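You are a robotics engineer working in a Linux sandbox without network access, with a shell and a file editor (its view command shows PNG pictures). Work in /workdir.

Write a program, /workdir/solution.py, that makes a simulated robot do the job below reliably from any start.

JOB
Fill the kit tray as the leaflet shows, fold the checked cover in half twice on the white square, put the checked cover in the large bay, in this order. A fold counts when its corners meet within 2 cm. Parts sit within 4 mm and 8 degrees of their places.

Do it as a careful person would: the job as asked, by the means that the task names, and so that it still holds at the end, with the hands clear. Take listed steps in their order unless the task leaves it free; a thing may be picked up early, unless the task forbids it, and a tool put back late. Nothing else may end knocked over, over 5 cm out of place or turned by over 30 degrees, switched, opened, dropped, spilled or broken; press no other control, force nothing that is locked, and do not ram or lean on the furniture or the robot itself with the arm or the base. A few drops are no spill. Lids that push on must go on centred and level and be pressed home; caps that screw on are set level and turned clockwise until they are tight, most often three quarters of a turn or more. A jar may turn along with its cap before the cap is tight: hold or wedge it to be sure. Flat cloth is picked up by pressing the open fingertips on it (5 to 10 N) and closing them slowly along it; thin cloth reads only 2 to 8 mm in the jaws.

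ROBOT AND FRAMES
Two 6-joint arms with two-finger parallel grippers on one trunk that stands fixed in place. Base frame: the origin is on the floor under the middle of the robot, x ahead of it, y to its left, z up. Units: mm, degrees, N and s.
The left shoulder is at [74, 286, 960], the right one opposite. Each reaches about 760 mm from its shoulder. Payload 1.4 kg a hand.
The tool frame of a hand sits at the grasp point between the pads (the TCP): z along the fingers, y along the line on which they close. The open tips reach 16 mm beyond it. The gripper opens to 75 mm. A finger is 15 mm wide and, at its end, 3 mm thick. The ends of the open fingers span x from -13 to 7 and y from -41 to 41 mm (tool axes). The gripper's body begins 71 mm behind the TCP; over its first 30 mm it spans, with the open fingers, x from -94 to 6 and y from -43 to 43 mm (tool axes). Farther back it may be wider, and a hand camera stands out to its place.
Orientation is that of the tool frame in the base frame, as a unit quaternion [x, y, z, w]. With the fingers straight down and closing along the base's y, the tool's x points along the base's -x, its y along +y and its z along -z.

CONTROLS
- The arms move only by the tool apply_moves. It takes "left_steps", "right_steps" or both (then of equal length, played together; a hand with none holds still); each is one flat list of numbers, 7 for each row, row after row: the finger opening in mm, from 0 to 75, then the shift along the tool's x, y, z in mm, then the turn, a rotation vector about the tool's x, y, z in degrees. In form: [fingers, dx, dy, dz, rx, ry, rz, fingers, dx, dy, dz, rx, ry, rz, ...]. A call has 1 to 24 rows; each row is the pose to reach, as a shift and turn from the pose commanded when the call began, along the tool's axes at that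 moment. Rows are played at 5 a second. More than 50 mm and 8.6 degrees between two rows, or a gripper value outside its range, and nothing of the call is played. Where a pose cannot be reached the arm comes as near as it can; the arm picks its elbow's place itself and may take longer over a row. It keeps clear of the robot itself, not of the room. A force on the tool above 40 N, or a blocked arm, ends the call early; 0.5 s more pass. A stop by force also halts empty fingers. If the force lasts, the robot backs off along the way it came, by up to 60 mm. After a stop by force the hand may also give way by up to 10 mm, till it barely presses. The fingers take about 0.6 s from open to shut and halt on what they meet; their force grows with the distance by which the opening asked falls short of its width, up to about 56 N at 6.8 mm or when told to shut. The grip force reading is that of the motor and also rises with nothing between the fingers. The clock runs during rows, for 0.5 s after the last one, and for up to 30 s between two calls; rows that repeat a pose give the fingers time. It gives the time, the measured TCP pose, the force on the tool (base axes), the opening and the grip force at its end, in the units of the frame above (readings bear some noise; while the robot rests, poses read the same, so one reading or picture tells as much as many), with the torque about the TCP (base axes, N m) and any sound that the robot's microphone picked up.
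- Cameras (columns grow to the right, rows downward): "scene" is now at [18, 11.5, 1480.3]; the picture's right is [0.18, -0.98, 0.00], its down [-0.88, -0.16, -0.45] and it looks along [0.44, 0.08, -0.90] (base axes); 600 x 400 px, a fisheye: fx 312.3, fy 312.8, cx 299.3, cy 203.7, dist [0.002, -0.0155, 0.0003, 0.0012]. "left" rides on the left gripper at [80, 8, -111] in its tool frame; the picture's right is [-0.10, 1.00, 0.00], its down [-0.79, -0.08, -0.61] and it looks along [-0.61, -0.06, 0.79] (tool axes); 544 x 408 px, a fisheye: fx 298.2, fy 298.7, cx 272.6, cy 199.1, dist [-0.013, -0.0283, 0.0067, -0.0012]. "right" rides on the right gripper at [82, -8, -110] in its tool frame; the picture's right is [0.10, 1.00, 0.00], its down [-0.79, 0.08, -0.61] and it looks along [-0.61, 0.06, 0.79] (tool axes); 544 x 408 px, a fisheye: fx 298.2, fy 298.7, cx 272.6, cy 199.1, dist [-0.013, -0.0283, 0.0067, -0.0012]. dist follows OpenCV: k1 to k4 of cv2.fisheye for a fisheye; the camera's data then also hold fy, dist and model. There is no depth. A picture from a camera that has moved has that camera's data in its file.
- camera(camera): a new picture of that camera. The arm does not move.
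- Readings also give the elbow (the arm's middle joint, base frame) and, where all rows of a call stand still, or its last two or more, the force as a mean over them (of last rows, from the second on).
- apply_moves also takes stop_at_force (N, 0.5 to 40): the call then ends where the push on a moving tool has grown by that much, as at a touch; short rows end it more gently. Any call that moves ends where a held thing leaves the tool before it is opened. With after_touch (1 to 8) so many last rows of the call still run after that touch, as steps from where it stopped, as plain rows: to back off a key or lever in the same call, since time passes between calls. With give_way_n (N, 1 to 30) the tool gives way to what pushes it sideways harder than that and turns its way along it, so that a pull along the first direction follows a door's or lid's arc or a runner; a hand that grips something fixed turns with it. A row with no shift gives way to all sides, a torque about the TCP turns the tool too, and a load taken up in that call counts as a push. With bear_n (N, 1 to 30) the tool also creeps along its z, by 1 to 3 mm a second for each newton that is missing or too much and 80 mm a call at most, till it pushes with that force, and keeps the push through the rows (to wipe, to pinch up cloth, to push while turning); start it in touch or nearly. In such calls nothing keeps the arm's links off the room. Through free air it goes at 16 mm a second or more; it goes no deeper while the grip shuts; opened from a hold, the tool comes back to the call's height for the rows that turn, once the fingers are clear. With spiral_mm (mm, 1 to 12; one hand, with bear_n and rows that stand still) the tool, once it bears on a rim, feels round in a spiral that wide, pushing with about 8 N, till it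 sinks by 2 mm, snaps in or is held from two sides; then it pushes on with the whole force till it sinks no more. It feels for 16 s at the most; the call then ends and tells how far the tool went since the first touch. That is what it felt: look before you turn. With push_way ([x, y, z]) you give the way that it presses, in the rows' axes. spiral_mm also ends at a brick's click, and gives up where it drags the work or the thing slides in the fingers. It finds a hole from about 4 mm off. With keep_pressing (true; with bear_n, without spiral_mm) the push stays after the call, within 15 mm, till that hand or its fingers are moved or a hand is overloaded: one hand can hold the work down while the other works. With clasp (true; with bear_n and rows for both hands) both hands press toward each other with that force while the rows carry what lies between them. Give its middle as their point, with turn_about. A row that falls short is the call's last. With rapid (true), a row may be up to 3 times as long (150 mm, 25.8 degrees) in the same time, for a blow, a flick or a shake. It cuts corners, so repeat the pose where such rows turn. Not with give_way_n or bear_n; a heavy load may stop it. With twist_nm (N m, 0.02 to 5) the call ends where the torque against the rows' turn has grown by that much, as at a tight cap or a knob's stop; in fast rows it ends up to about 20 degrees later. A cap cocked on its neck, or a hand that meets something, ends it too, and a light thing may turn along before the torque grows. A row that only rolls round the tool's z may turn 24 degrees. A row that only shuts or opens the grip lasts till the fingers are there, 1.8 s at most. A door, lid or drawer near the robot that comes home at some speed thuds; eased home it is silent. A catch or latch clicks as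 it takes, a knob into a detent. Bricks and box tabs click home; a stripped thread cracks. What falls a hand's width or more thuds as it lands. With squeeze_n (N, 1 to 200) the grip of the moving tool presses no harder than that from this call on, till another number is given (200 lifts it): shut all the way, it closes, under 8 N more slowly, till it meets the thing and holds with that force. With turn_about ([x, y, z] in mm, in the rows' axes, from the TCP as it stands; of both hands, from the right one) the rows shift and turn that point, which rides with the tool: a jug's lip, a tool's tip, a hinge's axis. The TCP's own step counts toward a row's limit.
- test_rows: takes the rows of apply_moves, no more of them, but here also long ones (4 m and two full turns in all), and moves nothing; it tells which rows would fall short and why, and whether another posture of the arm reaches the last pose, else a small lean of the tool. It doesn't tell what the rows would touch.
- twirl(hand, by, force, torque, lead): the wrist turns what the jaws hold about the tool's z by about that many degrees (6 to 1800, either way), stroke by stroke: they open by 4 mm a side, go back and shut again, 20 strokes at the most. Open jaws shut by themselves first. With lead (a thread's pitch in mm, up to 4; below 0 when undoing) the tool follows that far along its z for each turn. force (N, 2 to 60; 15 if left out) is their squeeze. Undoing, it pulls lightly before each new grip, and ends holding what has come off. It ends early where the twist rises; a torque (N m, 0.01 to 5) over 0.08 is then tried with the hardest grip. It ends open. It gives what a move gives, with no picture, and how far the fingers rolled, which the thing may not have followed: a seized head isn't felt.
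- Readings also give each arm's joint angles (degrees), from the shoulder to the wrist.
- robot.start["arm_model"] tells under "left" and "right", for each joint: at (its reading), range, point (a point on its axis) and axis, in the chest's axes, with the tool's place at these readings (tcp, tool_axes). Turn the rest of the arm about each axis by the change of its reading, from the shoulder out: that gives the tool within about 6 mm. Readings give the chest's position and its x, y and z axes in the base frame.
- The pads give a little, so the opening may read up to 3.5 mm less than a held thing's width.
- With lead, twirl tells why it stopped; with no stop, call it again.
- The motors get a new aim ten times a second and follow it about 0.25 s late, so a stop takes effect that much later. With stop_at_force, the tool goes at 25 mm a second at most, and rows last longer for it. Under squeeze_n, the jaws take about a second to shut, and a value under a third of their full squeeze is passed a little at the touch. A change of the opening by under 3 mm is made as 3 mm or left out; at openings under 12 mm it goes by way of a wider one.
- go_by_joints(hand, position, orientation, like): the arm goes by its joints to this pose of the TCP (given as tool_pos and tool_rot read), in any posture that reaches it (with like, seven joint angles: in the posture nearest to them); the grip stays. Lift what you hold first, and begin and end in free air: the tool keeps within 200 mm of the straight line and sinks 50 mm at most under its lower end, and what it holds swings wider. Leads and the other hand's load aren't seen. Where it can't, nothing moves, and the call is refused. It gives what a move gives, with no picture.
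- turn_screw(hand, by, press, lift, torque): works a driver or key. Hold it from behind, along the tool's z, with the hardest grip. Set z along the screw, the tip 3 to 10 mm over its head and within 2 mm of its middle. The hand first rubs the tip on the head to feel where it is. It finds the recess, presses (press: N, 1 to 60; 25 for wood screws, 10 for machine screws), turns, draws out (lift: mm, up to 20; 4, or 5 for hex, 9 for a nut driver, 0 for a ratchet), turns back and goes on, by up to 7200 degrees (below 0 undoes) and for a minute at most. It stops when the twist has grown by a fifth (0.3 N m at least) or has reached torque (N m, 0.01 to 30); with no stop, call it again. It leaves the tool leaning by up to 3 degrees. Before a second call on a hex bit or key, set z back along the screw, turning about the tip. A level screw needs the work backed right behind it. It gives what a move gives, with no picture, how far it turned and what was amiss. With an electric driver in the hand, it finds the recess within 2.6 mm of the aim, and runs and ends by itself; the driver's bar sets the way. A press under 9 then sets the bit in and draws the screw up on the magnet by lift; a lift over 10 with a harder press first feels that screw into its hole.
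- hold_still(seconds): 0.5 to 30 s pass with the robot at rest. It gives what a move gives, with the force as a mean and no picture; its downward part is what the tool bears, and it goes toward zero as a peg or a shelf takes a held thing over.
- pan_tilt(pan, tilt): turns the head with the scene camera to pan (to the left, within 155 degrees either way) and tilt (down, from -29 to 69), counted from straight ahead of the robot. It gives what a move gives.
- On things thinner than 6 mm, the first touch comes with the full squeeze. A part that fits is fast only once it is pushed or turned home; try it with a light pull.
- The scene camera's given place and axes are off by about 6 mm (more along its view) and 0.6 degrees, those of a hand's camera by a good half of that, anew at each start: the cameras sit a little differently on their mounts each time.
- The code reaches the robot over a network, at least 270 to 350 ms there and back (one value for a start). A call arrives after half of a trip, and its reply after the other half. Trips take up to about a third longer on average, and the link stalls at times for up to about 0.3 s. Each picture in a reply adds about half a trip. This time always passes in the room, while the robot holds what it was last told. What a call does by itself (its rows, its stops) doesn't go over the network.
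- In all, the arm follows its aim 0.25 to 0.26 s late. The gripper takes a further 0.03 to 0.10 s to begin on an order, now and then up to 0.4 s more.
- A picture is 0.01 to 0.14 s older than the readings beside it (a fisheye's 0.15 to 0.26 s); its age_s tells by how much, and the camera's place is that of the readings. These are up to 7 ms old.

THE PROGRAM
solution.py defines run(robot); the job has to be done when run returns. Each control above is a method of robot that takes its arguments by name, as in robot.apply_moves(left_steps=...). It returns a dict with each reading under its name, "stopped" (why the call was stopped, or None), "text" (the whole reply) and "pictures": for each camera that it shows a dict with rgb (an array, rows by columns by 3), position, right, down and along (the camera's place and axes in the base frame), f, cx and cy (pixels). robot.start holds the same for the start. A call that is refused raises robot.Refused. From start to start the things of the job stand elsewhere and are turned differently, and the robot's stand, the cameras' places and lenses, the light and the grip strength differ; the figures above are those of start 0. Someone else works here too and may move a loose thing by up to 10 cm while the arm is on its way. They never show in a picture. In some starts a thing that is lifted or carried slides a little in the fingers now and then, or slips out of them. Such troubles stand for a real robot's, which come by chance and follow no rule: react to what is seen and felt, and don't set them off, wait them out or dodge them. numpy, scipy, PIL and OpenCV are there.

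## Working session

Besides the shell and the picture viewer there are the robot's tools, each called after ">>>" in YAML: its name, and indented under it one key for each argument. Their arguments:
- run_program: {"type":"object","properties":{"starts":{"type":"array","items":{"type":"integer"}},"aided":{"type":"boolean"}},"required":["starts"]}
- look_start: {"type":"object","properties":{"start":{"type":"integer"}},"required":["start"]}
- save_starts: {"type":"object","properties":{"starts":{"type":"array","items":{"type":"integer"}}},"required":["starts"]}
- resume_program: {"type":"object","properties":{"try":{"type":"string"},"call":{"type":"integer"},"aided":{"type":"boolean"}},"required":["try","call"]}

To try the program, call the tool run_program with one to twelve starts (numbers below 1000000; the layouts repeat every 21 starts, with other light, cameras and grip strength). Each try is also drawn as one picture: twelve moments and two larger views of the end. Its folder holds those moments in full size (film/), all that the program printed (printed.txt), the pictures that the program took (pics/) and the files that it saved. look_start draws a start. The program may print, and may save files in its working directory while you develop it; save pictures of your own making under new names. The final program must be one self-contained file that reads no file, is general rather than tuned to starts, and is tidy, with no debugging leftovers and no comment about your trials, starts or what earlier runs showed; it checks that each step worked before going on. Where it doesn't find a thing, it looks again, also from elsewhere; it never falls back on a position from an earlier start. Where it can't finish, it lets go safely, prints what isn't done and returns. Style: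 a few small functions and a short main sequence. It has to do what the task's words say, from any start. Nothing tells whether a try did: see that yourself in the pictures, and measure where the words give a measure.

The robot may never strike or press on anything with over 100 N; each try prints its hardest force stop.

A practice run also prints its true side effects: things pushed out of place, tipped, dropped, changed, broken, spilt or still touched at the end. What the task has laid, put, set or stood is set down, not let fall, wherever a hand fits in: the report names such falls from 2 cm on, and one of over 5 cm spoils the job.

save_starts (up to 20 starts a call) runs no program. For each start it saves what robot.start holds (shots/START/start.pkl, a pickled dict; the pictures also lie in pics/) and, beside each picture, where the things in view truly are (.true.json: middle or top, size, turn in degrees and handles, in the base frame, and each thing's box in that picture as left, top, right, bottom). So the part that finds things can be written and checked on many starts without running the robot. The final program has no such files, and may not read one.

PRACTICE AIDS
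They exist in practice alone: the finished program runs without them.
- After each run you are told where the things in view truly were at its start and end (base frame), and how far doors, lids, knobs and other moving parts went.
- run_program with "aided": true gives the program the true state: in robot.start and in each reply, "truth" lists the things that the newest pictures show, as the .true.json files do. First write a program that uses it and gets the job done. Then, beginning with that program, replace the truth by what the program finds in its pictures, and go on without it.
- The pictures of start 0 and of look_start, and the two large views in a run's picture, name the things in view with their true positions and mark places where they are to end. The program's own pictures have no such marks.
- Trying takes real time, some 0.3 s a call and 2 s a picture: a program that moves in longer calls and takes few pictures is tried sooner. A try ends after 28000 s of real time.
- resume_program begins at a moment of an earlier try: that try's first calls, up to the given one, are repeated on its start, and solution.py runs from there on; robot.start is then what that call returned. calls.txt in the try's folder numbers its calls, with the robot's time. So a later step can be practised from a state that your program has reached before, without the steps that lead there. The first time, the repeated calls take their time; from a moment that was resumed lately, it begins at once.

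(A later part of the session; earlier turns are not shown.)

```bash
cd /workdir; cat src/e_arm.py src/f_calibrate.py src/z_main.py; cat dev/full.sh dev/build.sh
```

```text
# ---------------------------------------------------------------- the arms

SLACK = np.array([0.145, 0.055, 0.015, 0.03, 0.06, 0.05])
STIFFNESS = np.array([1.25, 1.25, 1.25, 0.18, 0.18, 0.18])  # N m per degree
# Joint offsets, shoulder shift, shoulder lean, sag and the camera's turn on its mount: as is usual, and how unsure.
USUAL_ERRORS = np.array([0] * 9 + [-0.1, -0.9] + [0.6] * 4 + [0] * 3, float)
ERROR_SPREAD = np.array([1, 1, 1, 3.5, 3.5, 3.5] + [15, 12, 5] + [0.35, 0.5] + [0.2] * 4 + [0.3] * 3)


def sag(q, errors):
    """How far each link truly stands from its motor's angle."""
    elbow, wrist, p, r = links(q)
    out = unit(wrist * [1, 1, 0])
    hand = p + r @ [-44, 0, -90]
    pitched = about(2, q[..., 0]) @ about(1, q[..., 1:4].sum(-1) - 180)
    arm = hand - wrist + 74 * pitched[..., 2]
    load = np.zeros(q.shape)
    load[..., 1] = dot(0.25 * elbow + 0.4 * wrist + 0.35 * hand, out) / 400
    load[..., 2] = dot(0.55 * wrist + 0.45 * hand - elbow, out) / 300
    load[..., 3] = dot(hand - wrist, out) / 100
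    load[..., 4] = (arm[..., 0] * pitched[..., 1, 0] - arm[..., 1] * pitched[..., 0, 0]) / 100
    return errors[:6] + load * [0, *errors[11:15], 0]


def strain(q, force):
    """How far beyond q the soft joints have to be aimed for the fingertips to push with this force."""
    _, _, p, r = links(q + np.degrees(0.001) * np.eye(7, 6))
    tips = p + 15 * r[..., 2]
    return (tips[:6] - tips[6]) @ force / STIFFNESS


class Arm:
    """One arm. q holds its joint angles as read; poses are true ones, by the calibration in errors and mount."""

    def __init__(self, robot, side, bench):
        self.robot, self.side, self.bench, self.base = robot, side, bench, SHOULDER[side]
        bench.arms.append(self)
        self.load = np.zeros((0, 4))
        self.errors = USUAL_ERRORS.copy()
        self.lag = np.zeros((2, 6))
        self.opening, self.q, self.unsure = 75.0, None, True
        self.read(robot.start)
        self.sent = p, r = links(self.q)[2:]
        view = View(robot.start['pictures'][side])
        self.mount = (view.p - self.base - p) @ r, r.T @ view.r

    def read(self, reply):
        self.reply = reply
        motors = solve(np.array(reply[self.side + '_tool_pos']) - self.base,
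                       Rotation.from_quat(reply[self.side + '_tool_rot']).as_matrix())
        self.q = motors if self.q is None else np.clip(self.q, motors - SLACK, motors + SLACK)
        self.width = reply[self.side + '_width']
        self.force = np.array(reply[self.side + '_wrist_force'])

    def pose(self, q=None):
        q = self.q if q is None else q
        p, r = links(q + sag(q, self.errors))[2:]
        lean = about(0, self.errors[9]) @ about(1, self.errors[10])
        return p @ lean.T + self.base + self.errors[6:9], lean @ r

    def angles(self, p, r):
        lean = about(0, self.errors[9]) @ about(1, self.errors[10])
        true = solve((p - self.base - self.errors[6:9]) @ lean, lean.T @ r)
        return true - sag(true - sag(true, self.errors), self.errors)

    def camera_pose(self, q=None):
        p, r = self.pose(q)
        return p + r @ self.mount[0], r @ turn(self.errors[15:]) @ self.mount[1]

    def look(self):
        view = View(self.robot.camera(camera=self.side)['pictures'][self.side])
        (view.p, view.r), (p, r) = self.camera_pose(), self.pose()
        for side in (1, -1):
            view.clear &= ~grow(covered(view, p + finger(self.width + 1.5, side, (15.5, -13, -37)) @ r.T), 2)
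        return view

    def line(self, p, r, step=40.0, count=None):
        p0, r0 = self.pose()
        spin = turn_of(r0.T @ r)
        n = count or int(max(1, np.ceil(norm(p - p0) / step), np.ceil(norm(spin) / 6)))
        return [(p0 + (p - p0) * k / n, r0 @ turn(spin * k / n)) for k in range(1, n + 1)]

    def friction(self, q, way):
        """How far ahead of q each joint has to be aimed to move that way."""
        reach = norm(links(q)[2][:2])
        half = np.array([0.4, 0.42 + 0.00225 * reach, 0.87, 0.82, 0.82, 0.79])
        learnt = np.where(way > 0, self.lag[0], np.where(way < 0, self.lag[1], self.lag.mean(0)))
        return way * (half + SLACK) - [0, 0.15, 0.25, 0, 0, 0] + learnt

    def aims(self, path):
        """The joint angles to command so that the joints, which stick, follow the path."""
        held, ways = self.q, []
        for q in path:
            ways.append(np.sign(q - held) * (abs(q - held) > 0.12))
            held = np.where(ways[-1] != 0, q, held)
        for order in (1, -1):
            last = np.zeros(6)
            for way in ways[::order]:
                last = way[:] = np.where(way != 0, way, last)
        self.way = ways[-1]
        return [q + self.friction(q, way) for q, way in zip(path, ways)]

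    def follow(self, path, opening=None, rest=1, learn=True, **options):
        aims = self.aims(path)
        play({self: aims + aims[-1:] * rest}, {self: opening}, **options)
        if learn:
            miss = np.clip(path[-1] - self.q, -0.8, 0.8)
            self.lag[0] += 0.4 * miss * (self.way > 0)
            self.lag[1] += 0.4 * miss * (self.way < 0)

    def move(self, p, r, step=40.0, **options):
        self.follow([self.angles(*pose) for pose in self.line(p, r, step)], **options)

    def nudge(self, path, opening=None, rest=2):
        """Follow a short path so that the joints which stay, or go on the same way, keep their strain."""
        aim, step = solve(*self.sent), path[-1] - self.q
        way = np.sign(step) * (abs(step) > 0.06)
        fresh = self.friction(self.q, way) - 0.1 * way
        pull = np.where(way * (aim - self.q - fresh) > -0.3, aim - self.q, fresh)
        ramp = np.linspace(aim, self.q + pull, int(abs(self.q + pull - aim).max() / 0.4) + 2)[1:]
        play({self: [*ramp, *(q + pull for q in path + path[-1:] * rest)]}, {self: opening})

    def shift(self, by, step=2.0):
        p, r = self.pose()
        qs = self.angles(p + np.linspace(0, 1, int(norm(by) / step) + 2)[:, None] * by, r)
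        self.nudge(list(qs[1:] - qs[0] + self.q))

    def steer(self, point, goal, within=0.5, tries=3):
        """Bring a point of the tool over or under goal by the wrist alone, which makes the finest steps."""
        for _ in range(tries):
            p, r = self.pose(self.q + np.eye(3, 6, 3) * [1, 1, 1, 1, 1, 0])
            misses = (p + r @ point - goal) * [1, 1, 0.2]
            if norm(misses[2, :2]) < within:
                break
            turns = np.linalg.lstsq((misses[:2] - misses[2]).T, -misses[2], rcond=None)[0]
            self.nudge([self.q + np.pad(np.clip(turns, -3, 3), (3, 1))])

    def balls(self, q, opening=75.0, true=True):
        """Balls that cover hand and forearm: where they truly are, or where the robot's controller takes them to be."""
        elbow, wrist, p, r = links(q)
        p, r = self.pose(q) if true else (p + self.base, r)
        hand = hand_balls(opening)
        forearm = [(*(self.base + wrist + (elbow - wrist) * k), 45) for k in (0, 0.25, 0.5, 0.75)]
        return np.concatenate([np.column_stack([hand[:, :3] @ r.T + p, hand[:, 3]]), forearm])

    def room(self, q, opening=None, but=None):
        """How far the arm, with its load, stays from the things on the table at the joint angles q."""
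        p, r = self.pose(q)
        load = np.column_stack([self.load[:, :3] @ r.T + p, self.load[:, 3]])
        balls = self.balls(q, self.opening if opening is None else opening)
        return self.bench.clearance(np.concatenate([balls, load]), but)

    def apart(self, q):
        """How far the arm stays from the other one at the joint angles q."""
        return min(gap_between(self.balls(q), arm.balls(arm.q)) for arm in self.bench.arms if arm is not self)

    def reaches(self, q, margin=3.0):
        """Whether the joints can take these angles, clear of the robot's own body."""
        if not in_range(q, margin):
            return False
        x, y, z, radii = self.balls(q, true=False).T
        ledge, shoulder = np.max([x - 172, z - 862, abs(y) - 465], 0), np.hypot(x - 60, abs(y) - 300) - 60
        return bool((np.minimum(ledge, shoulder) > radii).all())

    def raised(self, q):
        """The same hand, higher up and not far out."""
        p, r = self.pose(q)
        out = (p - self.base) * [1, 1, 0]
        p = self.base + unit(out) * np.clip(norm(out), 300, 400) + UP * (max(p[2], TABLE + 190) - self.base[2])
        return np.clip(self.angles(p, r), LOWEST + 5, HIGHEST - 5)

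    def travel(self, q, rest=1, **options):
        """Go to the joint angles q by the shortest of some ways that keeps clear of the things on the table."""
        if self.unsure:
            self.reset_aim()
        up, over = self.raised(self.q), self.raised(q)

        def room(x):
            return min(self.room(x), self.apart(x))
        wanted = min(30, room(self.q) - 2, room(q) - 2)
        ways = []
        for stops in ([q], [over, q], [up, q], [up, over, q]):
            path = [self.q]
            for stop in stops:
                path += list(np.linspace(path[-1], stop, int(abs(stop - path[-1]).max() / 4) + 2)[1:])
            ways.append((min(room(x) - 20 * (not self.reaches(x, -3)) for x in path[1:]), path[1:]))
            if ways[-1][0] >= wanted:
                break
        self.follow(max(ways, key=lambda way: way[0])[1], rest=rest, **options)

    def park(self):
        side = np.sign(self.base[1])
        q = self.angles(np.array([240, 610 * side, 990]), facing(50 * side, 12))
        if abs(q - self.q).max() > 4:
            self.travel(q)

    def settle(self, p, r, within=0.8, tries=4, **options):
        """Move to the pose, and again while the joints stick too far from it."""
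        for _ in range(tries):
            self.move(p, r, rest=2, **options)
            if norm(self.pose()[0] - p) < within or self.reply['stopped']:
                break

    def reset_aim(self):
        """Command the pose that the arm is in, so that it is known again what the next rows count from."""
        self.sent = p, r = links(self.q)[2:]
        self.unsure = False
        try:
            self.read(self.robot.go_by_joints(hand=self.side, position=(p + self.base).tolist(),
                                              orientation=Rotation.from_matrix(r).as_quat().tolist(),
                                              like=list(self.reply[self.side + '_joint angles'])))
        except self.robot.Refused:
            pass


def play(aims, openings, **options):
    """Send the arms' aims, of equal count, as rows; steps that are too long for a row are divided."""
    arms = list(aims)
    rows = {arm: [] for arm in arms}
    last = {arm: arm.sent for arm in arms}
    for k in range(len(aims[arms[0]])):
        goal = {arm: links(aims[arm][k])[2:] for arm in arms}
        spin = {arm: turn_of(last[arm][1].T @ goal[arm][1]) for arm in arms}
        n = int(max(max(norm(goal[arm][0] - last[arm][0]) / 49, norm(spin[arm]) / 8.4) for arm in arms)) + 1
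        for arm in arms:
            opening = openings.get(arm)
            if opening is not None:
                arm.opening = float(opening[min(k, len(opening) - 1)] if np.ndim(opening) else opening)
            p, r = last[arm]
            rows[arm] += [(p + (goal[arm][0] - p) * i / n, r @ turn(spin[arm] * i / n), arm.opening)
                          for i in range(1, n + 1)]
        last = goal
    for first in range(0, len(rows[arms[0]]), 24):
        steps = {}
        for arm in arms:
            p0, r0 = arm.sent
            chunk = rows[arm][first:first + 24]
            steps[arm.side + '_steps'] = [float(x) for p, r, opening in chunk
                                          for x in (opening, *(p - p0) @ r0, *turn_of(r0.T @ r))]
            arm.sent = chunk[-1][:2]
        reply = arms[0].robot.apply_moves(**steps, **options)
        for arm in arms:
            arm.read(reply)
            if reply['stopped']:
                arm.sent, arm.unsure = links(arm.q)[2:], True
            elif arm.side + ' hand out of reach' in reply['text']:
                arm.reset_aim()
        if reply['stopped']:
            break
    return reply


# ---------------------------------------------------------------- calibration

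def lookouts(arm, tray, count=9):
    """Joint angles, as unlike as can be, from which the hand's camera sees the tray from a safe height."""
    dice = np.random.default_rng(0)
    options = []
    for _ in range(1500):
        r = facing(dice.uniform(-120, 120), dice.uniform(-10, 35)) @ about(0, dice.uniform(-12, 12))
        camera = placed(np.array([0, 50, 20]), tray) - r @ [-0.45, 0, 0.89] * dice.uniform(200, 380)
        p = camera - r @ arm.mount[0]
        farthest = tray[0] + (200 if p[1] < tray[1] - 80 else 110)
        if 875 < p[2] < 1050 and 270 < p[0] < farthest and camera[0] > 220 and camera[2] > 905:
            options.append(arm.angles(p, r))
    options = np.array([q for q in options if in_range(q, 12)])
    scaled = options * [2.5, 1, 1, 0.7, 0.7, 0.4]
    chosen = [norm(scaled - scaled.mean(0)).argmin()]
    while len(chosen) < count:
        chosen.append(norm(scaled[:, None] - scaled[chosen]).min(1).argmax())
    route = [chosen.pop(0)]
    while chosen:
        route.append(chosen.pop(norm(options[chosen] - options[route[-1]]).argmin()))
    return options[route]


def fit_errors(arm, sights, tray):
    """Set the arm's errors so that its camera sees the tray where it did. Gives the misses, in mm."""
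    def misses(errors):
        arm.errors = errors
        rows = []
        for q, (p, r) in sights:
            camera, axes = arm.camera_pose(q)
            rows.append([*camera + axes @ p - at(tray), *5 * turn_of(axes @ r @ about(2, -tray[2]))])
        return np.array(rows)
    fit = least_squares(lambda e: np.concatenate([misses(e).ravel() / 0.7, (e - USUAL_ERRORS) / ERROR_SPREAD]),
                        arm.errors, loss='soft_l1', x_scale=ERROR_SPREAD, ftol=1e-4)
    return norm(misses(fit.x))


def calibrate(arm, tray):
    """Learn the arm's errors and its camera's mount from several looks at the tray. True if they agree."""
    sights, shots = [], []
    for q in lookouts(arm, tray):
        arm.travel(q, rest=3)
        view = arm.look()
        shots.append(view.rgb)
        p, r, share, count = search_tray(view, view.own(at(tray)), view.r.T @ about(2, tray[2]), unhidden(view))
        if share > 0.6 and count > 200:
            sights.append((arm.q, (p, r)))
            fit_errors(arm, sights, tray)
    view.light = blur(np.percentile(shots, 75, axis=0).max(2), 0.7)
    mount, share = fit_mount(view, *arm.mount, 75.0)
    if len(sights) < 6 or share < 0.6:
        return False
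    arm.mount = mount, arm.mount[1]
    return np.sort(fit_errors(arm, sights, tray))[-2] < 3.5


# ---------------------------------------------------------------- the job

def find_fixtures(bench):
    for pan, tilt in ((0, 60), (0, 54), (-10, 64), (10, 57)):
        bench.robot.pan_tilt(pan=pan, tilt=tilt)
        bench.robot.hold_still(seconds=1)
        view = bench.look()
        try:
            tray, square, bench.leaflet = scan_table(view)
        except Trouble:
            continue
        bench.head_error, bench.tray, bench.square = level_head(view, tray, square)
        return
    raise Trouble('the tray or the white square is not in sight')


def set_up(bench):
    for side in SHOULDER:
        Arm(bench.robot, side, bench).reset_aim()
    for arm in bench.arms:
        arm.park()
    find_fixtures(bench)
    for arm in bench.arms[::-1]:
        for _ in range(3):
            known = calibrate(arm, bench.tray)
            before, bench.tray = bench.tray, place_tray(bench.look())
            if known and norm(bench.tray - before) < 3:
                break
        else:
            raise Trouble(f'the {arm.side} arm could not be calibrated')


def keep_trying(step, tries, failure):
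    """Repeat a step, which looks at how things stand and acts on it, until it finds nothing left to do."""
    troubles = []
    for count in range(tries):
        try:
            if step(count):
                return
        except Trouble as trouble:
            troubles.append(str(trouble))
            if troubles.count(troubles[-1]) > 3:
                raise
            print(f'Looking again: {trouble}.')
    raise Trouble(failure)


def fill_tray(bench):
    def step(_):
        bench.survey()
        part = next((part for part in bench.parts if not part.seated), None)
        if part:
            NOTE('part', bench, part=part)
            if part.foot is None:
                search(bench, part)
            transfer(bench, part)
        return part is None
    keep_trying(step, 26, 'not all parts are in their seats')


def fold_cover(bench):
    def step(count):
        cover = Cover(bench.look(), bench.square)
        NOTE('cover', bench, cover=cover)
        if cover.folds() == 1:
            fold_second(bench, cover)
        elif cover.folds() == 0:
            cost, plan = plan_first_fold(bench, side_grips(cover))
            NOTE('cost', None, cost=cost)
            if not plan or cost > 3 and count == 0:
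                drag_nearer(bench, cover)
            else:
                fold_first(cover, plan)
        return cover.folds() == 2
    play({arm: [solve(*arm.sent)] for arm in bench.arms}, {}, squeeze_n=200)
    keep_trying(step, 8, 'the cover does not lie folded twice')


def stow_cover(bench):
    def step(count):
        view = bench.look()
        bench.tray, cover = place_tray(view), Cover(view, (bench.square + bench.tray) / 2)
        if norm(cover.middle - placed(BAY, bench.tray)) < 40:
            return True
        if cover.folds() == 2:
            stow(bench, *take_stack(bench, cover, (0, 8, 4, 12)[count % 4]))
        return False
    keep_trying(step, 6, 'the cover does not lie in the bay')


def run(robot):
    bench = Bench(robot)
    steps = [('find the things', set_up), ('fill the tray', fill_tray), ('fold the cover', fold_cover),
             ('lay the cover in the bay', stow_cover)]
    try:
        while steps:
            steps[0][1](bench)
            steps.pop(0)
            NOTE('stage', bench, left=len(steps))
    except (Trouble, robot.Refused) as trouble:
        print(f'Stopped: {trouble}. Not done: ' + ', '.join(name for name, _ in steps) + '.')
    for arm in bench.arms:
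        arm.park()
#!/bin/bash
cd /workdir; cat src/z_main.py exp/common.py exp/clothlib.py exp/kitlib.py exp/full.py > /tmp/m.py; dev/build.sh /tmp/m.py; echo ${1:-0} > /tmp/variant
#!/bin/bash
# usage: build.sh main.py
cd /workdir; cat src/[a-y]_*.py ${1:-src/z_main.py} > solution.py; python3 -m py_compile solution.py && wc -l solution.py
```

```bash
cd /workdir; cat src/h_cloth.py
```

```text
# ---------------------------------------------------------------- moves on cloth

def tip_pose(spot, r):
    """The tool's pose, turned by r, at which the lowest part of the shut fingertips is at spot."""
    return spot - np.clip(-40 * r[..., 2:, 0], -7, 7) * r[..., 0] - 15.5 * r[..., 2], r


def pad_pose(spot, r, opening=0.0):
    """The tool's pose, rolled on its side by r, at which the end of the lower pad is at spot."""
    return spot - 15.5 * r[:, 2] + np.sign(r[2, 1]) * r[:, 1] * opening / 2, r


def rolled(way, roll, tilt):
    """The hand with its camera toward the robot, tilted outward, and rolled so that its fingers lean toward way."""
    return turn(np.cross(way, UP) * roll) @ facing(heading(way) - 90 * np.sign(way[1]), tilt)


def leaning(arm, p, r):
    """The joint angles for the pose, leant outward about the fingertips no more than the arm's reach needs."""
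    way = heading(p - arm.base)
    rs = about(2, way) @ about(1, -np.arange(0, 56, 2)) @ about(2, -way) @ r
    qs = arm.angles(p + 15.5 * (r - rs)[..., 2], rs)
    return qs[in_range(qs, 4).argmax()]


def between(keys, step):
    """Rows at most step apart on the straight lines through the keys."""
    keys = np.array(keys, float)
    return [row for a, b in zip(keys, keys[1:]) for row in np.linspace(a, b, int(norm(b - a) / step) + 2)[1:]]


def trace(arm, poses, opening=None, rest=1):
    arm.follow([leaning(arm, *pose) for pose in poses], opening, rest, learn=False)


def carry(poses, step, rest=2):
    """Take the hands, in step with each other, in straight lines to their poses."""
    count = max(len(arm.line(*pose, step)) for arm, pose in poses.items())
    aims = {arm: arm.aims([arm.angles(*x) for x in arm.line(*pose, count=count)]) for arm, pose in poses.items()}
    play({arm: rows + rows[-1:] * rest for arm, rows in aims.items()}, {})


def hover(cover, poses, opening):
    """Bring the open hands over their poses, and see that the cover is still there."""
    for arm, (p, r) in list(poses.items())[::-1]:
        arm.travel(leaning(arm, p + 55 * UP, r), opening=opening)
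    if cover.moved(arm.bench.look(park=False)):
        raise Trouble('the cover has been moved')


def press(poses, force):
    """Come down from the hover and press the fingertips on the cloth. Gives the aims that keep them pressed."""
    carry({arm: (p + 14 * UP, r) for arm, (p, r) in poses.items()}, 15)
    aims = {}
    for arm, (p, r) in poses.items():
        arm.settle(p + 7 * UP, r, 1.5, 2)
        path = [arm.angles(p + height * UP, r) for height in (3, 1, 0)]
        rows = arm.aims(path)
        aims[arm] = rows + [rows[-1] + share * strain(path[-1], -force * UP) for share in (0.5, 1, 1)]
    play(aims, {})
    return {arm: rows[-1] for arm, rows in aims.items()}


def close_slowly(aims, width=0.0):
    """Close the fingers to width while the arms keep their aims; cloth that gives makes the robot stop on the way."""
    for _ in range(4):
        start = max(min(arm.width, arm.opening) for arm in aims)
        widths = np.maximum(width, np.arange(start - 4, min(start, width) - 12, -4))
        if not play({arm: [aim] * len(widths) for arm, aim in aims.items()}, dict.fromkeys(aims, widths))['stopped']:
            break


def holding(arms):
    return all(0.8 < arm.width < 12 for arm in arms)


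def let_go(arms):
    """Open the upright fingers by and by and draw them up out of the cloth."""
    poses = {arm: arm.pose() for arm in arms}
    play({arm: arm.aims([leaning(arm, p + height * UP, r) for height in (0, 0, 1, 5, 20, 45, 85, 85)])
          for arm, (p, r) in poses.items()}, {arm: [arm.width + gap for gap in (4, 10, 18, 22)] for arm in arms})


def gather(arm, p, r, toward, opening, amount, force, shove=0.0):
    """Press the open fingertips on all layers, and draw the one toward the other so that a low tent rises between."""
    press({arm: (p, r)}, force)
    q = arm.angles(p, r)
    moving = arm.angles(p + 20 * toward, r) - q
    extra = arm.friction(q, np.where(abs(moving) > 0.5, np.sign(moving), arm.way)) + strain(q, shove * toward - force * UP)
    for _ in range(3):
        shut = np.minimum(min(amount, opening), np.arange(opening - min(arm.width, opening) + 4, amount + 12, 4))
        if not play({arm: [arm.angles(p + toward * s / 2, r) + extra for s in shut]}, {arm: opening - shut})['stopped']:
            break
    stands, axes = arm.pose()
    return toward * (toward @ (stands + 15.5 * axes[:, 2] - p - 15.5 * r[:, 2]))


def slide_under(arm, mouth, way, r, opening, depth):
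    """Slide the lower finger along the table into the tent's mouth."""
    def pose(ahead, height):
        return pad_pose(mouth + ahead * way + height * UP, r, opening)
    trace(arm, [pose(-30, height) for height in (38, 26, 14)])
    arm.settle(*pose(-22, 6), 1.5, 3)
    trace(arm, [pose(-22, height) for height in (2, -2, -6)], rest=2)
    level = (arm.pose()[0] - pose(-22, 0)[0])[2]
    trace(arm, [pose(ahead, level - 1.5) for ahead in np.arange(-18, depth + 4, 4)], rest=2)


def shut_on(arm, spot, r):
    """Shut the rolled hand so that the upper finger comes down on the lower one, which rises to spot."""
    widths = np.linspace(arm.opening, 0, 9)[1:]
    aims = arm.aims([arm.angles(*pad_pose(spot - 10 * UP * width / arm.opening, r, width)) for width in widths])
    play({arm: aims}, {arm: widths})
    close_slowly({arm: aims[-1]})
    return holding([arm])


def slide_out(arm, way, reach):
    """Open the rolled hand and draw its lower finger out from under the cloth, toward way by reach at most."""
    p, r = arm.pose()
    steps = [(0, 0, 6), (0, -2, 12), (0, -3, 18), (.1, -3, 22), (.3, -2, 22), (.55, 1, 22), (.8, 9, 22), (1, 35, 22),
             (1, 80, 22)]
    trace(arm, [pad_pose(p + 15.5 * r[:, 2] + share * reach * way + height * UP, r, width - 2)
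                for share, height, width in steps], [width for *_, width in steps])


# ---------------------------------------------------------------- the first fold

def holds(arm, spots, ridges):
    """Ways to pinch up a ridge at the first spot and take it through the others: cost, poses and joint angles.

    The hand leans outward no more than the arm's reach needs; at the first spot its jaws are level and square."""
    skew, flip = np.array(list(product(range(-24, 25, 12), (0, 180)))).T[..., None, None]
    spots, leans, aloft = np.array(spots)[:, None], np.arange(0, 53, 4), np.arange(len(spots))[:, None] > 0
    yaw = np.array(ridges)[:, None] + flip + skew * aloft
    way = np.where(aloft, heading(spots - arm.base), yaw)
    p, r = tip_pose(spots, about(2, way) @ about(1, -leans) @ about(2, -way) @ facing(yaw))
    qs = arm.angles(p + 4 * UP, r)
    usable = in_range(qs, 4) & (aloft | (qs[..., 2] > 36))
    found = []
    for k in np.flatnonzero(usable.any(2).all(1)):
        least = k, np.arange(len(spots)), usable[k].argmax(1)
        slant = leans[least[2]]
        if abs(np.diff(qs[least], axis=0)).max() < 120 and all(arm.reaches(q) and arm.room(q, 40.0) > 1 for q in qs[least]):
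            found.append(((skew[k].item() / 12) ** 2 + (slant[0] / 25) ** 2 + (slant.max() / 40) ** 2,
                          list(zip(p[least], r[least])), [arm.balls(q) for q in qs[least]]))
    return found


def plan_first_fold(bench, grips):
    """The cost and the poses by which both hands take the cover up across its middle and trail it down double."""
    ridge, span, plans = heading(grips[0] - grips[1]), norm(grips[0] - grips[1]), [(np.inf, None)]
    for x, aside in product((365, 385, 345, 325, 305), (20, -10)):
        if x < bench.square[0] - 105 or x + 175 > bench.leaflet[0] + LEAFLET[0, 0]:
            continue
        options = []
        for arm, grip, side in zip(bench.arms, grips, (1, -1)):
            end = at([x - 68, bench.square[1] + aside + side * span / 2])
            run = [end + [ahead, 0, height] for ahead, height in ((232, 166), (180, 135), (128, 105), (0, 6))]
            options.append(holds(arm, [grip, grip + 168 * UP, *run], [ridge] * 2 + [90] * 4))
        plans += [(a[0] + b[0] + abs(x - 365) / 60 + (aside < 0) * 0.3, dict(zip(bench.arms, (a[1], b[1]))))
                  for a, b in product(*options) if all(gap_between(*pair) > 22 for pair in zip(a[2], b[2]))]
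    return min(plans, key=lambda plan: plan[0])


def side_grips(cover):
    """Where to pinch the flat cover: just inside the middles of its left and right edge."""
    a, b, c, d = max((np.roll(cover.corners, k, 0) for k in range(4)), key=lambda k: (k[1] - k[0])[0])
    left = unit(c + d - a - b)
    return [cover.crossing(middle - 40 * out, out) - P.inset1 * out for middle, out in (((c + d) / 2, left), ((a + b) / 2, -left))]


def drag_nearer(bench, cover):
    """Draw the flat cover by its near right corner toward the right arm."""
    arm, corner = bench.arms[1], min(cover.corners, key=lambda corner: corner[0] + corner[1])
    shift = at([255, bench.square[1] - 155]) - corner
    spot = corner + 40 * unit(cover.middle - corner)
    p, r = upright(arm, spot, unit(spot - arm.base))
    hover(cover, {arm: (p, r)}, 0.0)
    press({arm: (p, r)}, 5.0)
    path = [arm.angles(spot, r) for spot in between([p, p + shift], 6)]
    play({arm: [aim + strain(q, -5 * UP + 2 * unit(shift)) for aim, q in zip(arm.aims(path), path)]}, {})
    NOTE('dragged', arm)
    trace(arm, [(arm.pose()[0] + height * UP, r) for height in (0, 3, 8, 20, 45, 80)])


def fold_first(cover, plan):
    grip, lifted, start, *run = [dict(zip(plan, poses)) for poses in zip(*plan.values())]
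    hover(cover, grip, P.open1)
    NOTE('hover1', list(plan)[0], grip=list(grip.values()))
    grip = {arm: (p + cover.offset(arm.look(), p + 15.5 * r[:, 2]) @ r[:, 1] * r[:, 1], r) for arm, (p, r) in grip.items()}
    NOTE('offset', None, d=[grip[arm][0] - plan[arm][0][0] for arm in plan])
    aims = press(grip, P.force1)
    NOTE('pressed1', list(plan)[0], grip=list(grip.values()))
    close_slowly(aims)
    held = holding(plan)
    NOTE('shut1', list(plan)[0], w=[arm.width for arm in plan])
    if held:
        carry({arm: (p + 30 * UP, r) for arm, (p, r) in grip.items()}, 10)
        held = holding(plan)
    if held:
        carry(lifted, 13, rest=3)
        NOTE('lifted1', list(plan)[0])
        carry(start, 25, rest=5)
        NOTE('run1', list(plan)[0])
        for poses in run:
            carry(poses, 12, rest=2 * (poses is run[-1]))
            NOTE('run1', list(plan)[0])
    else:
        carry({arm: (p + 5 * UP, r) for arm, (p, r) in grip.items()}, 10)
    let_go(plan)
    NOTE('run1', list(plan)[0])


# ---------------------------------------------------------------- the second fold and the way to the bay

DEPTH = 18.0  # how far in from its end the folded cover is gripped


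def far_side(cover):
    """The folded cover's far left and far right corner, where its edges lie open, and the way out to that side."""
    near, far = (sorted(pair, key=lambda corner: -corner[1])
                 for pair in cover.corners[cover.corners[:, 0].argsort()].reshape(2, 2, 3))
    return far[0], far[1], np.cross(UP, unit(far[1] - far[0] + near[1] - near[0]))


def least_tilt(arm, keys, way):
    """The outward tilt at which the rolled hand best reaches all keys (spot, roll)."""
    def misfit(tilt):
        qs = [arm.angles(*pad_pose(spot, rolled(way, roll, tilt), 30.0)) for spot, roll in keys]
        return sum(not arm.reaches(q, margin) for q in qs for margin in (-4, 0, 3, 6))
    return min(range(0, 41, 4), key=misfit)


def sweep(arm, keys, way, tilt, step=9.0, rest=1):
    """Take the shut fingertips through the keys (spot, roll)."""
    rows = between([(*spot, roll * 2) for spot, roll in keys], step)
    trace(arm, [pad_pose(row[:3], rolled(way, row[3] / 2, tilt)) for row in rows], rest=rest)


def raise_tent(arm, cover, mouth, way, out):
    """Leave a low tent in the strip's end, that runs from mouth along way. Gives where its mouth has come to be."""
    p, r = upright(arm, mouth + DEPTH * way + 2 * UP, way)
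    hover(cover, {arm: (p, r)}, 66.0)
    aside = gather(arm, p, r, -out, 66.0, 24.0, 14.0)
    arm.move(p + aside + 9 * UP, r, rest=2)
    trace(arm, [(p + aside + height * UP, r) for height in (12, 20, 35, 55, 80)])
    return mouth + aside + P.shift2 * out


def bare(arm, origin, way, out, aheads, asides):
    """Whether the hand's camera sees no cloth on the table so far ahead of origin and so far aside."""
    view, spots = arm.look(), origin + np.outer(aheads, way) + np.outer(asides, out)[:, None]
    NOTE('bare', arm, view=view, spots=spots)
    return (sample(view.red, view.project(spots)) < -0.12).mean() < 0.3


def end_of(cover, side):
    """The middle of the cover's left (1) or right (-1) end, the way in from there, and the way to its far side."""
    left, right, out = far_side(cover)
    way = side * np.cross(out, UP)
    return cover.crossing((left + right) / 2 - 76 * out, -way), way, out


def fold_second(bench, cover):
    """Take the strip's left end by a tent, draw it clear of the tray and turn it over onto the right end."""
    arm = bench.arms[0]
    mouth, way, out = end_of(cover, 1)
    end = end_of(cover, -1)[0]
    pull = max(0.0, bench.square[1] - 45 - end[1])
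    tilt = least_tilt(arm, [(mouth - 20 * way + 5 * UP, 60), (mouth + (DEPTH - pull) * way + 15 * UP, 50),
                            (end - (DEPTH + pull) * way + 14 * UP, -50)], way)
    mouth = raise_tent(arm, cover, mouth, way, out)
    hand, grip = rolled(way, 60, tilt), mouth + DEPTH * way
    NOTE('tent2', arm, tilt=tilt, mouth=mouth)
    arm.travel(leaning(arm, *pad_pose(mouth - 30 * way + 50 * UP, hand, 40.0)), opening=40.0)
    span = (far_side(Cover(bench.look(park=False), bench.square))[0] - mouth) @ out + P.span
    slide_under(arm, mouth, way, hand, 40.0, DEPTH)
    shut_on(arm, grip + 15 * UP, hand)
    NOTE('shut2', arm)
    sweep(arm, [(grip + 15 * UP, 60), (grip + 30 * UP, 60)], way, tilt, rest=2)
    if not (holding([arm]) and bare(arm, mouth, way, out, range(2, 13, 2), range(-5, 16, 4))):
        sweep(arm, [(grip + 30 * UP, 60), (grip + 12 * UP, 60)], way, tilt)
        slide_out(arm, -way, 45)
        raise Trouble('the end of the cover is not in the hand')
    start = grip - pull * way + 30 * UP
    sweep(arm, [(grip + 30 * UP, 60), (start, 50)], way, tilt, rest=2)
    _, corner, out = far_side(Cover(bench.look(park=False), bench.square))
    goal = corner - span * out + P.short * np.cross(UP, out) + P.land * UP
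    NOTE('pulled', arm, goal=goal, start=start, span=span, corner=corner)
    sweep(arm, [(start + share * (goal - start) + height * UP + aside * out, roll) for share, height, aside, roll in P.arc],
          way, tilt)
    NOTE('over', arm)
    slide_out(arm, way, 45)


def upright(arm, spot, way):
    """The fingertips on spot with the jaws level, leaning along way no more than the arm's reach needs."""
    poses = [tip_pose(spot, facing(heading(way), tilt)) for tilt in range(0, 45, 4)]
    return next((pose for pose in poses if arm.angles(*pose)[2] > 48), poses[-1])


def lift_corner(arm, cover, near, way, out, inside):
    """Pinch the cover over its creased edge at near, and lift it there so that its end becomes a ramp.

    Gives the hand's pose at the pinch."""
    opening = inside + 12
    p, r = tip_pose(near + (inside - opening / 2) * out + 1.5 * UP, facing(heading(-way), 25))
    r = turn(np.cross(out, UP) * np.degrees(P.drop / opening)) @ r
    hover(cover, {arm: (p, r)}, opening)
    aside = gather(arm, p, r, out, opening, opening + 8, P.force3, P.shove)
    NOTE('pinch3', arm, aside=aside @ out - opening / 2)
    p = p + aside
    trace(arm, [(p + height * UP, r) for height in np.arange(4, P.lift + 1, 8)], rest=2)
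    return p, r


def take_stack(bench, cover, extra):
    """The left hand lifts the stack's near right corner; the right one goes under its open end there and grips it.

    Gives where it grips, and the way in."""
    helper, arm = bench.arms
    mouth, way, out = end_of(cover, -1)
    inset = P.at + extra / 2
    near = cover.crossing(cover.crossing(mouth + 40 * way - 45 * out, -way) + inset * way, -out)
    p, r = lift_corner(helper, cover, near, way, out, P.inside + extra)
    mouth = near + (p + 15.5 * r[:, 2] - near) @ out * out - inset * way

    def pose(ahead, aside, height, twist=P.twist):
        hand = rolled(way, 60 - twist / 4, 0) @ about(2, twist)
        return pad_pose(mouth + ahead * way + aside * out + height * UP, hand, P.gap3)
    arm.travel(leaning(arm, *pose(-40, 40, 65)), opening=P.gap3)
    arm.move(*pose(-40, 40, 25), rest=3)
    NOTE('peek3', arm, mouth=mouth, way=way, out=out, w=helper.width)
    if not (holding([helper]) and bare(arm, mouth + inset * way, way, out, range(-15, 11, 5), range(-5, 21, 5))):
        trace(helper, [(p + height * UP, r) for height in np.arange(P.lift, 5, -6)], rest=2)
        let_go([helper])
        raise Trouble('not all layers of the cover came up')
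    arm.settle(*pose(-20, P.behind, 9), 1.5, 2)
    trace(arm, [pose(ahead, P.behind, 7) for ahead in np.arange(-16, P.depth3 + 2, 4)], rest=2)
    NOTE('in3', arm)
    carry({helper: (p - P.pull * out + P.low * UP, r), arm: pose(P.depth3, P.along, 12, 0)}, 4)
    NOTE('on3', arm)
    grip = mouth + P.depth3 * way + P.along * out
    shut_on(arm, grip + P.rise3 * UP, rolled(way, 60, 0))
    NOTE('held3', arm)
    let_go([helper])
    helper.park()
    return grip, way


def stow(bench, grip, way):
    """Lift the stack by its open end and trail it into the bay."""
    arm = bench.arms[1]
    NOTE('shut3', arm)
    sweep(arm, [(grip + ahead * way + height * UP, roll) for ahead, height, roll in
                ((0, 20, 60), (14, 45, 35), (42, 80, 15), (70, 120, 10), (70, 160, 10), (50, 215, 10))], way, 0, 12, rest=2)
    NOTE('hang3', arm)
    way, length = about(2, bench.tray[2] + P.yaw)[:, 1], 150 - P.depth3
    bay = placed(np.array([75 - P.inset3, -65 + P.left3, FLOOR]), bench.tray)
    keys = [(bay + ahead * way + height * UP, roll) for ahead, height, roll in P.lay(length)]
    tilt = least_tilt(arm, keys[-2:], way)
    arm.follow([leaning(arm, *pose) for pose in arm.line(*pad_pose(keys[0][0], rolled(way, keys[0][1], tilt)), 25)], rest=4)
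    sweep(arm, keys[:4], way, tilt)
    NOTE('mid3', arm)
    sweep(arm, keys[3:], way, tilt)
    NOTE('laid3', arm, tilt=tilt)
    p, r = arm.pose()
    steps = [(0, 0, 6), (0, 0, 12), (0, 1, 18), (6, 6, 20), (14, 16, 20), (22, 30, 20), (30, 50, 20), (35, 90, 20)]
    trace(arm, [(p - back * way + height * UP, r) for back, height, _ in steps], [width for *_, width in steps])
```

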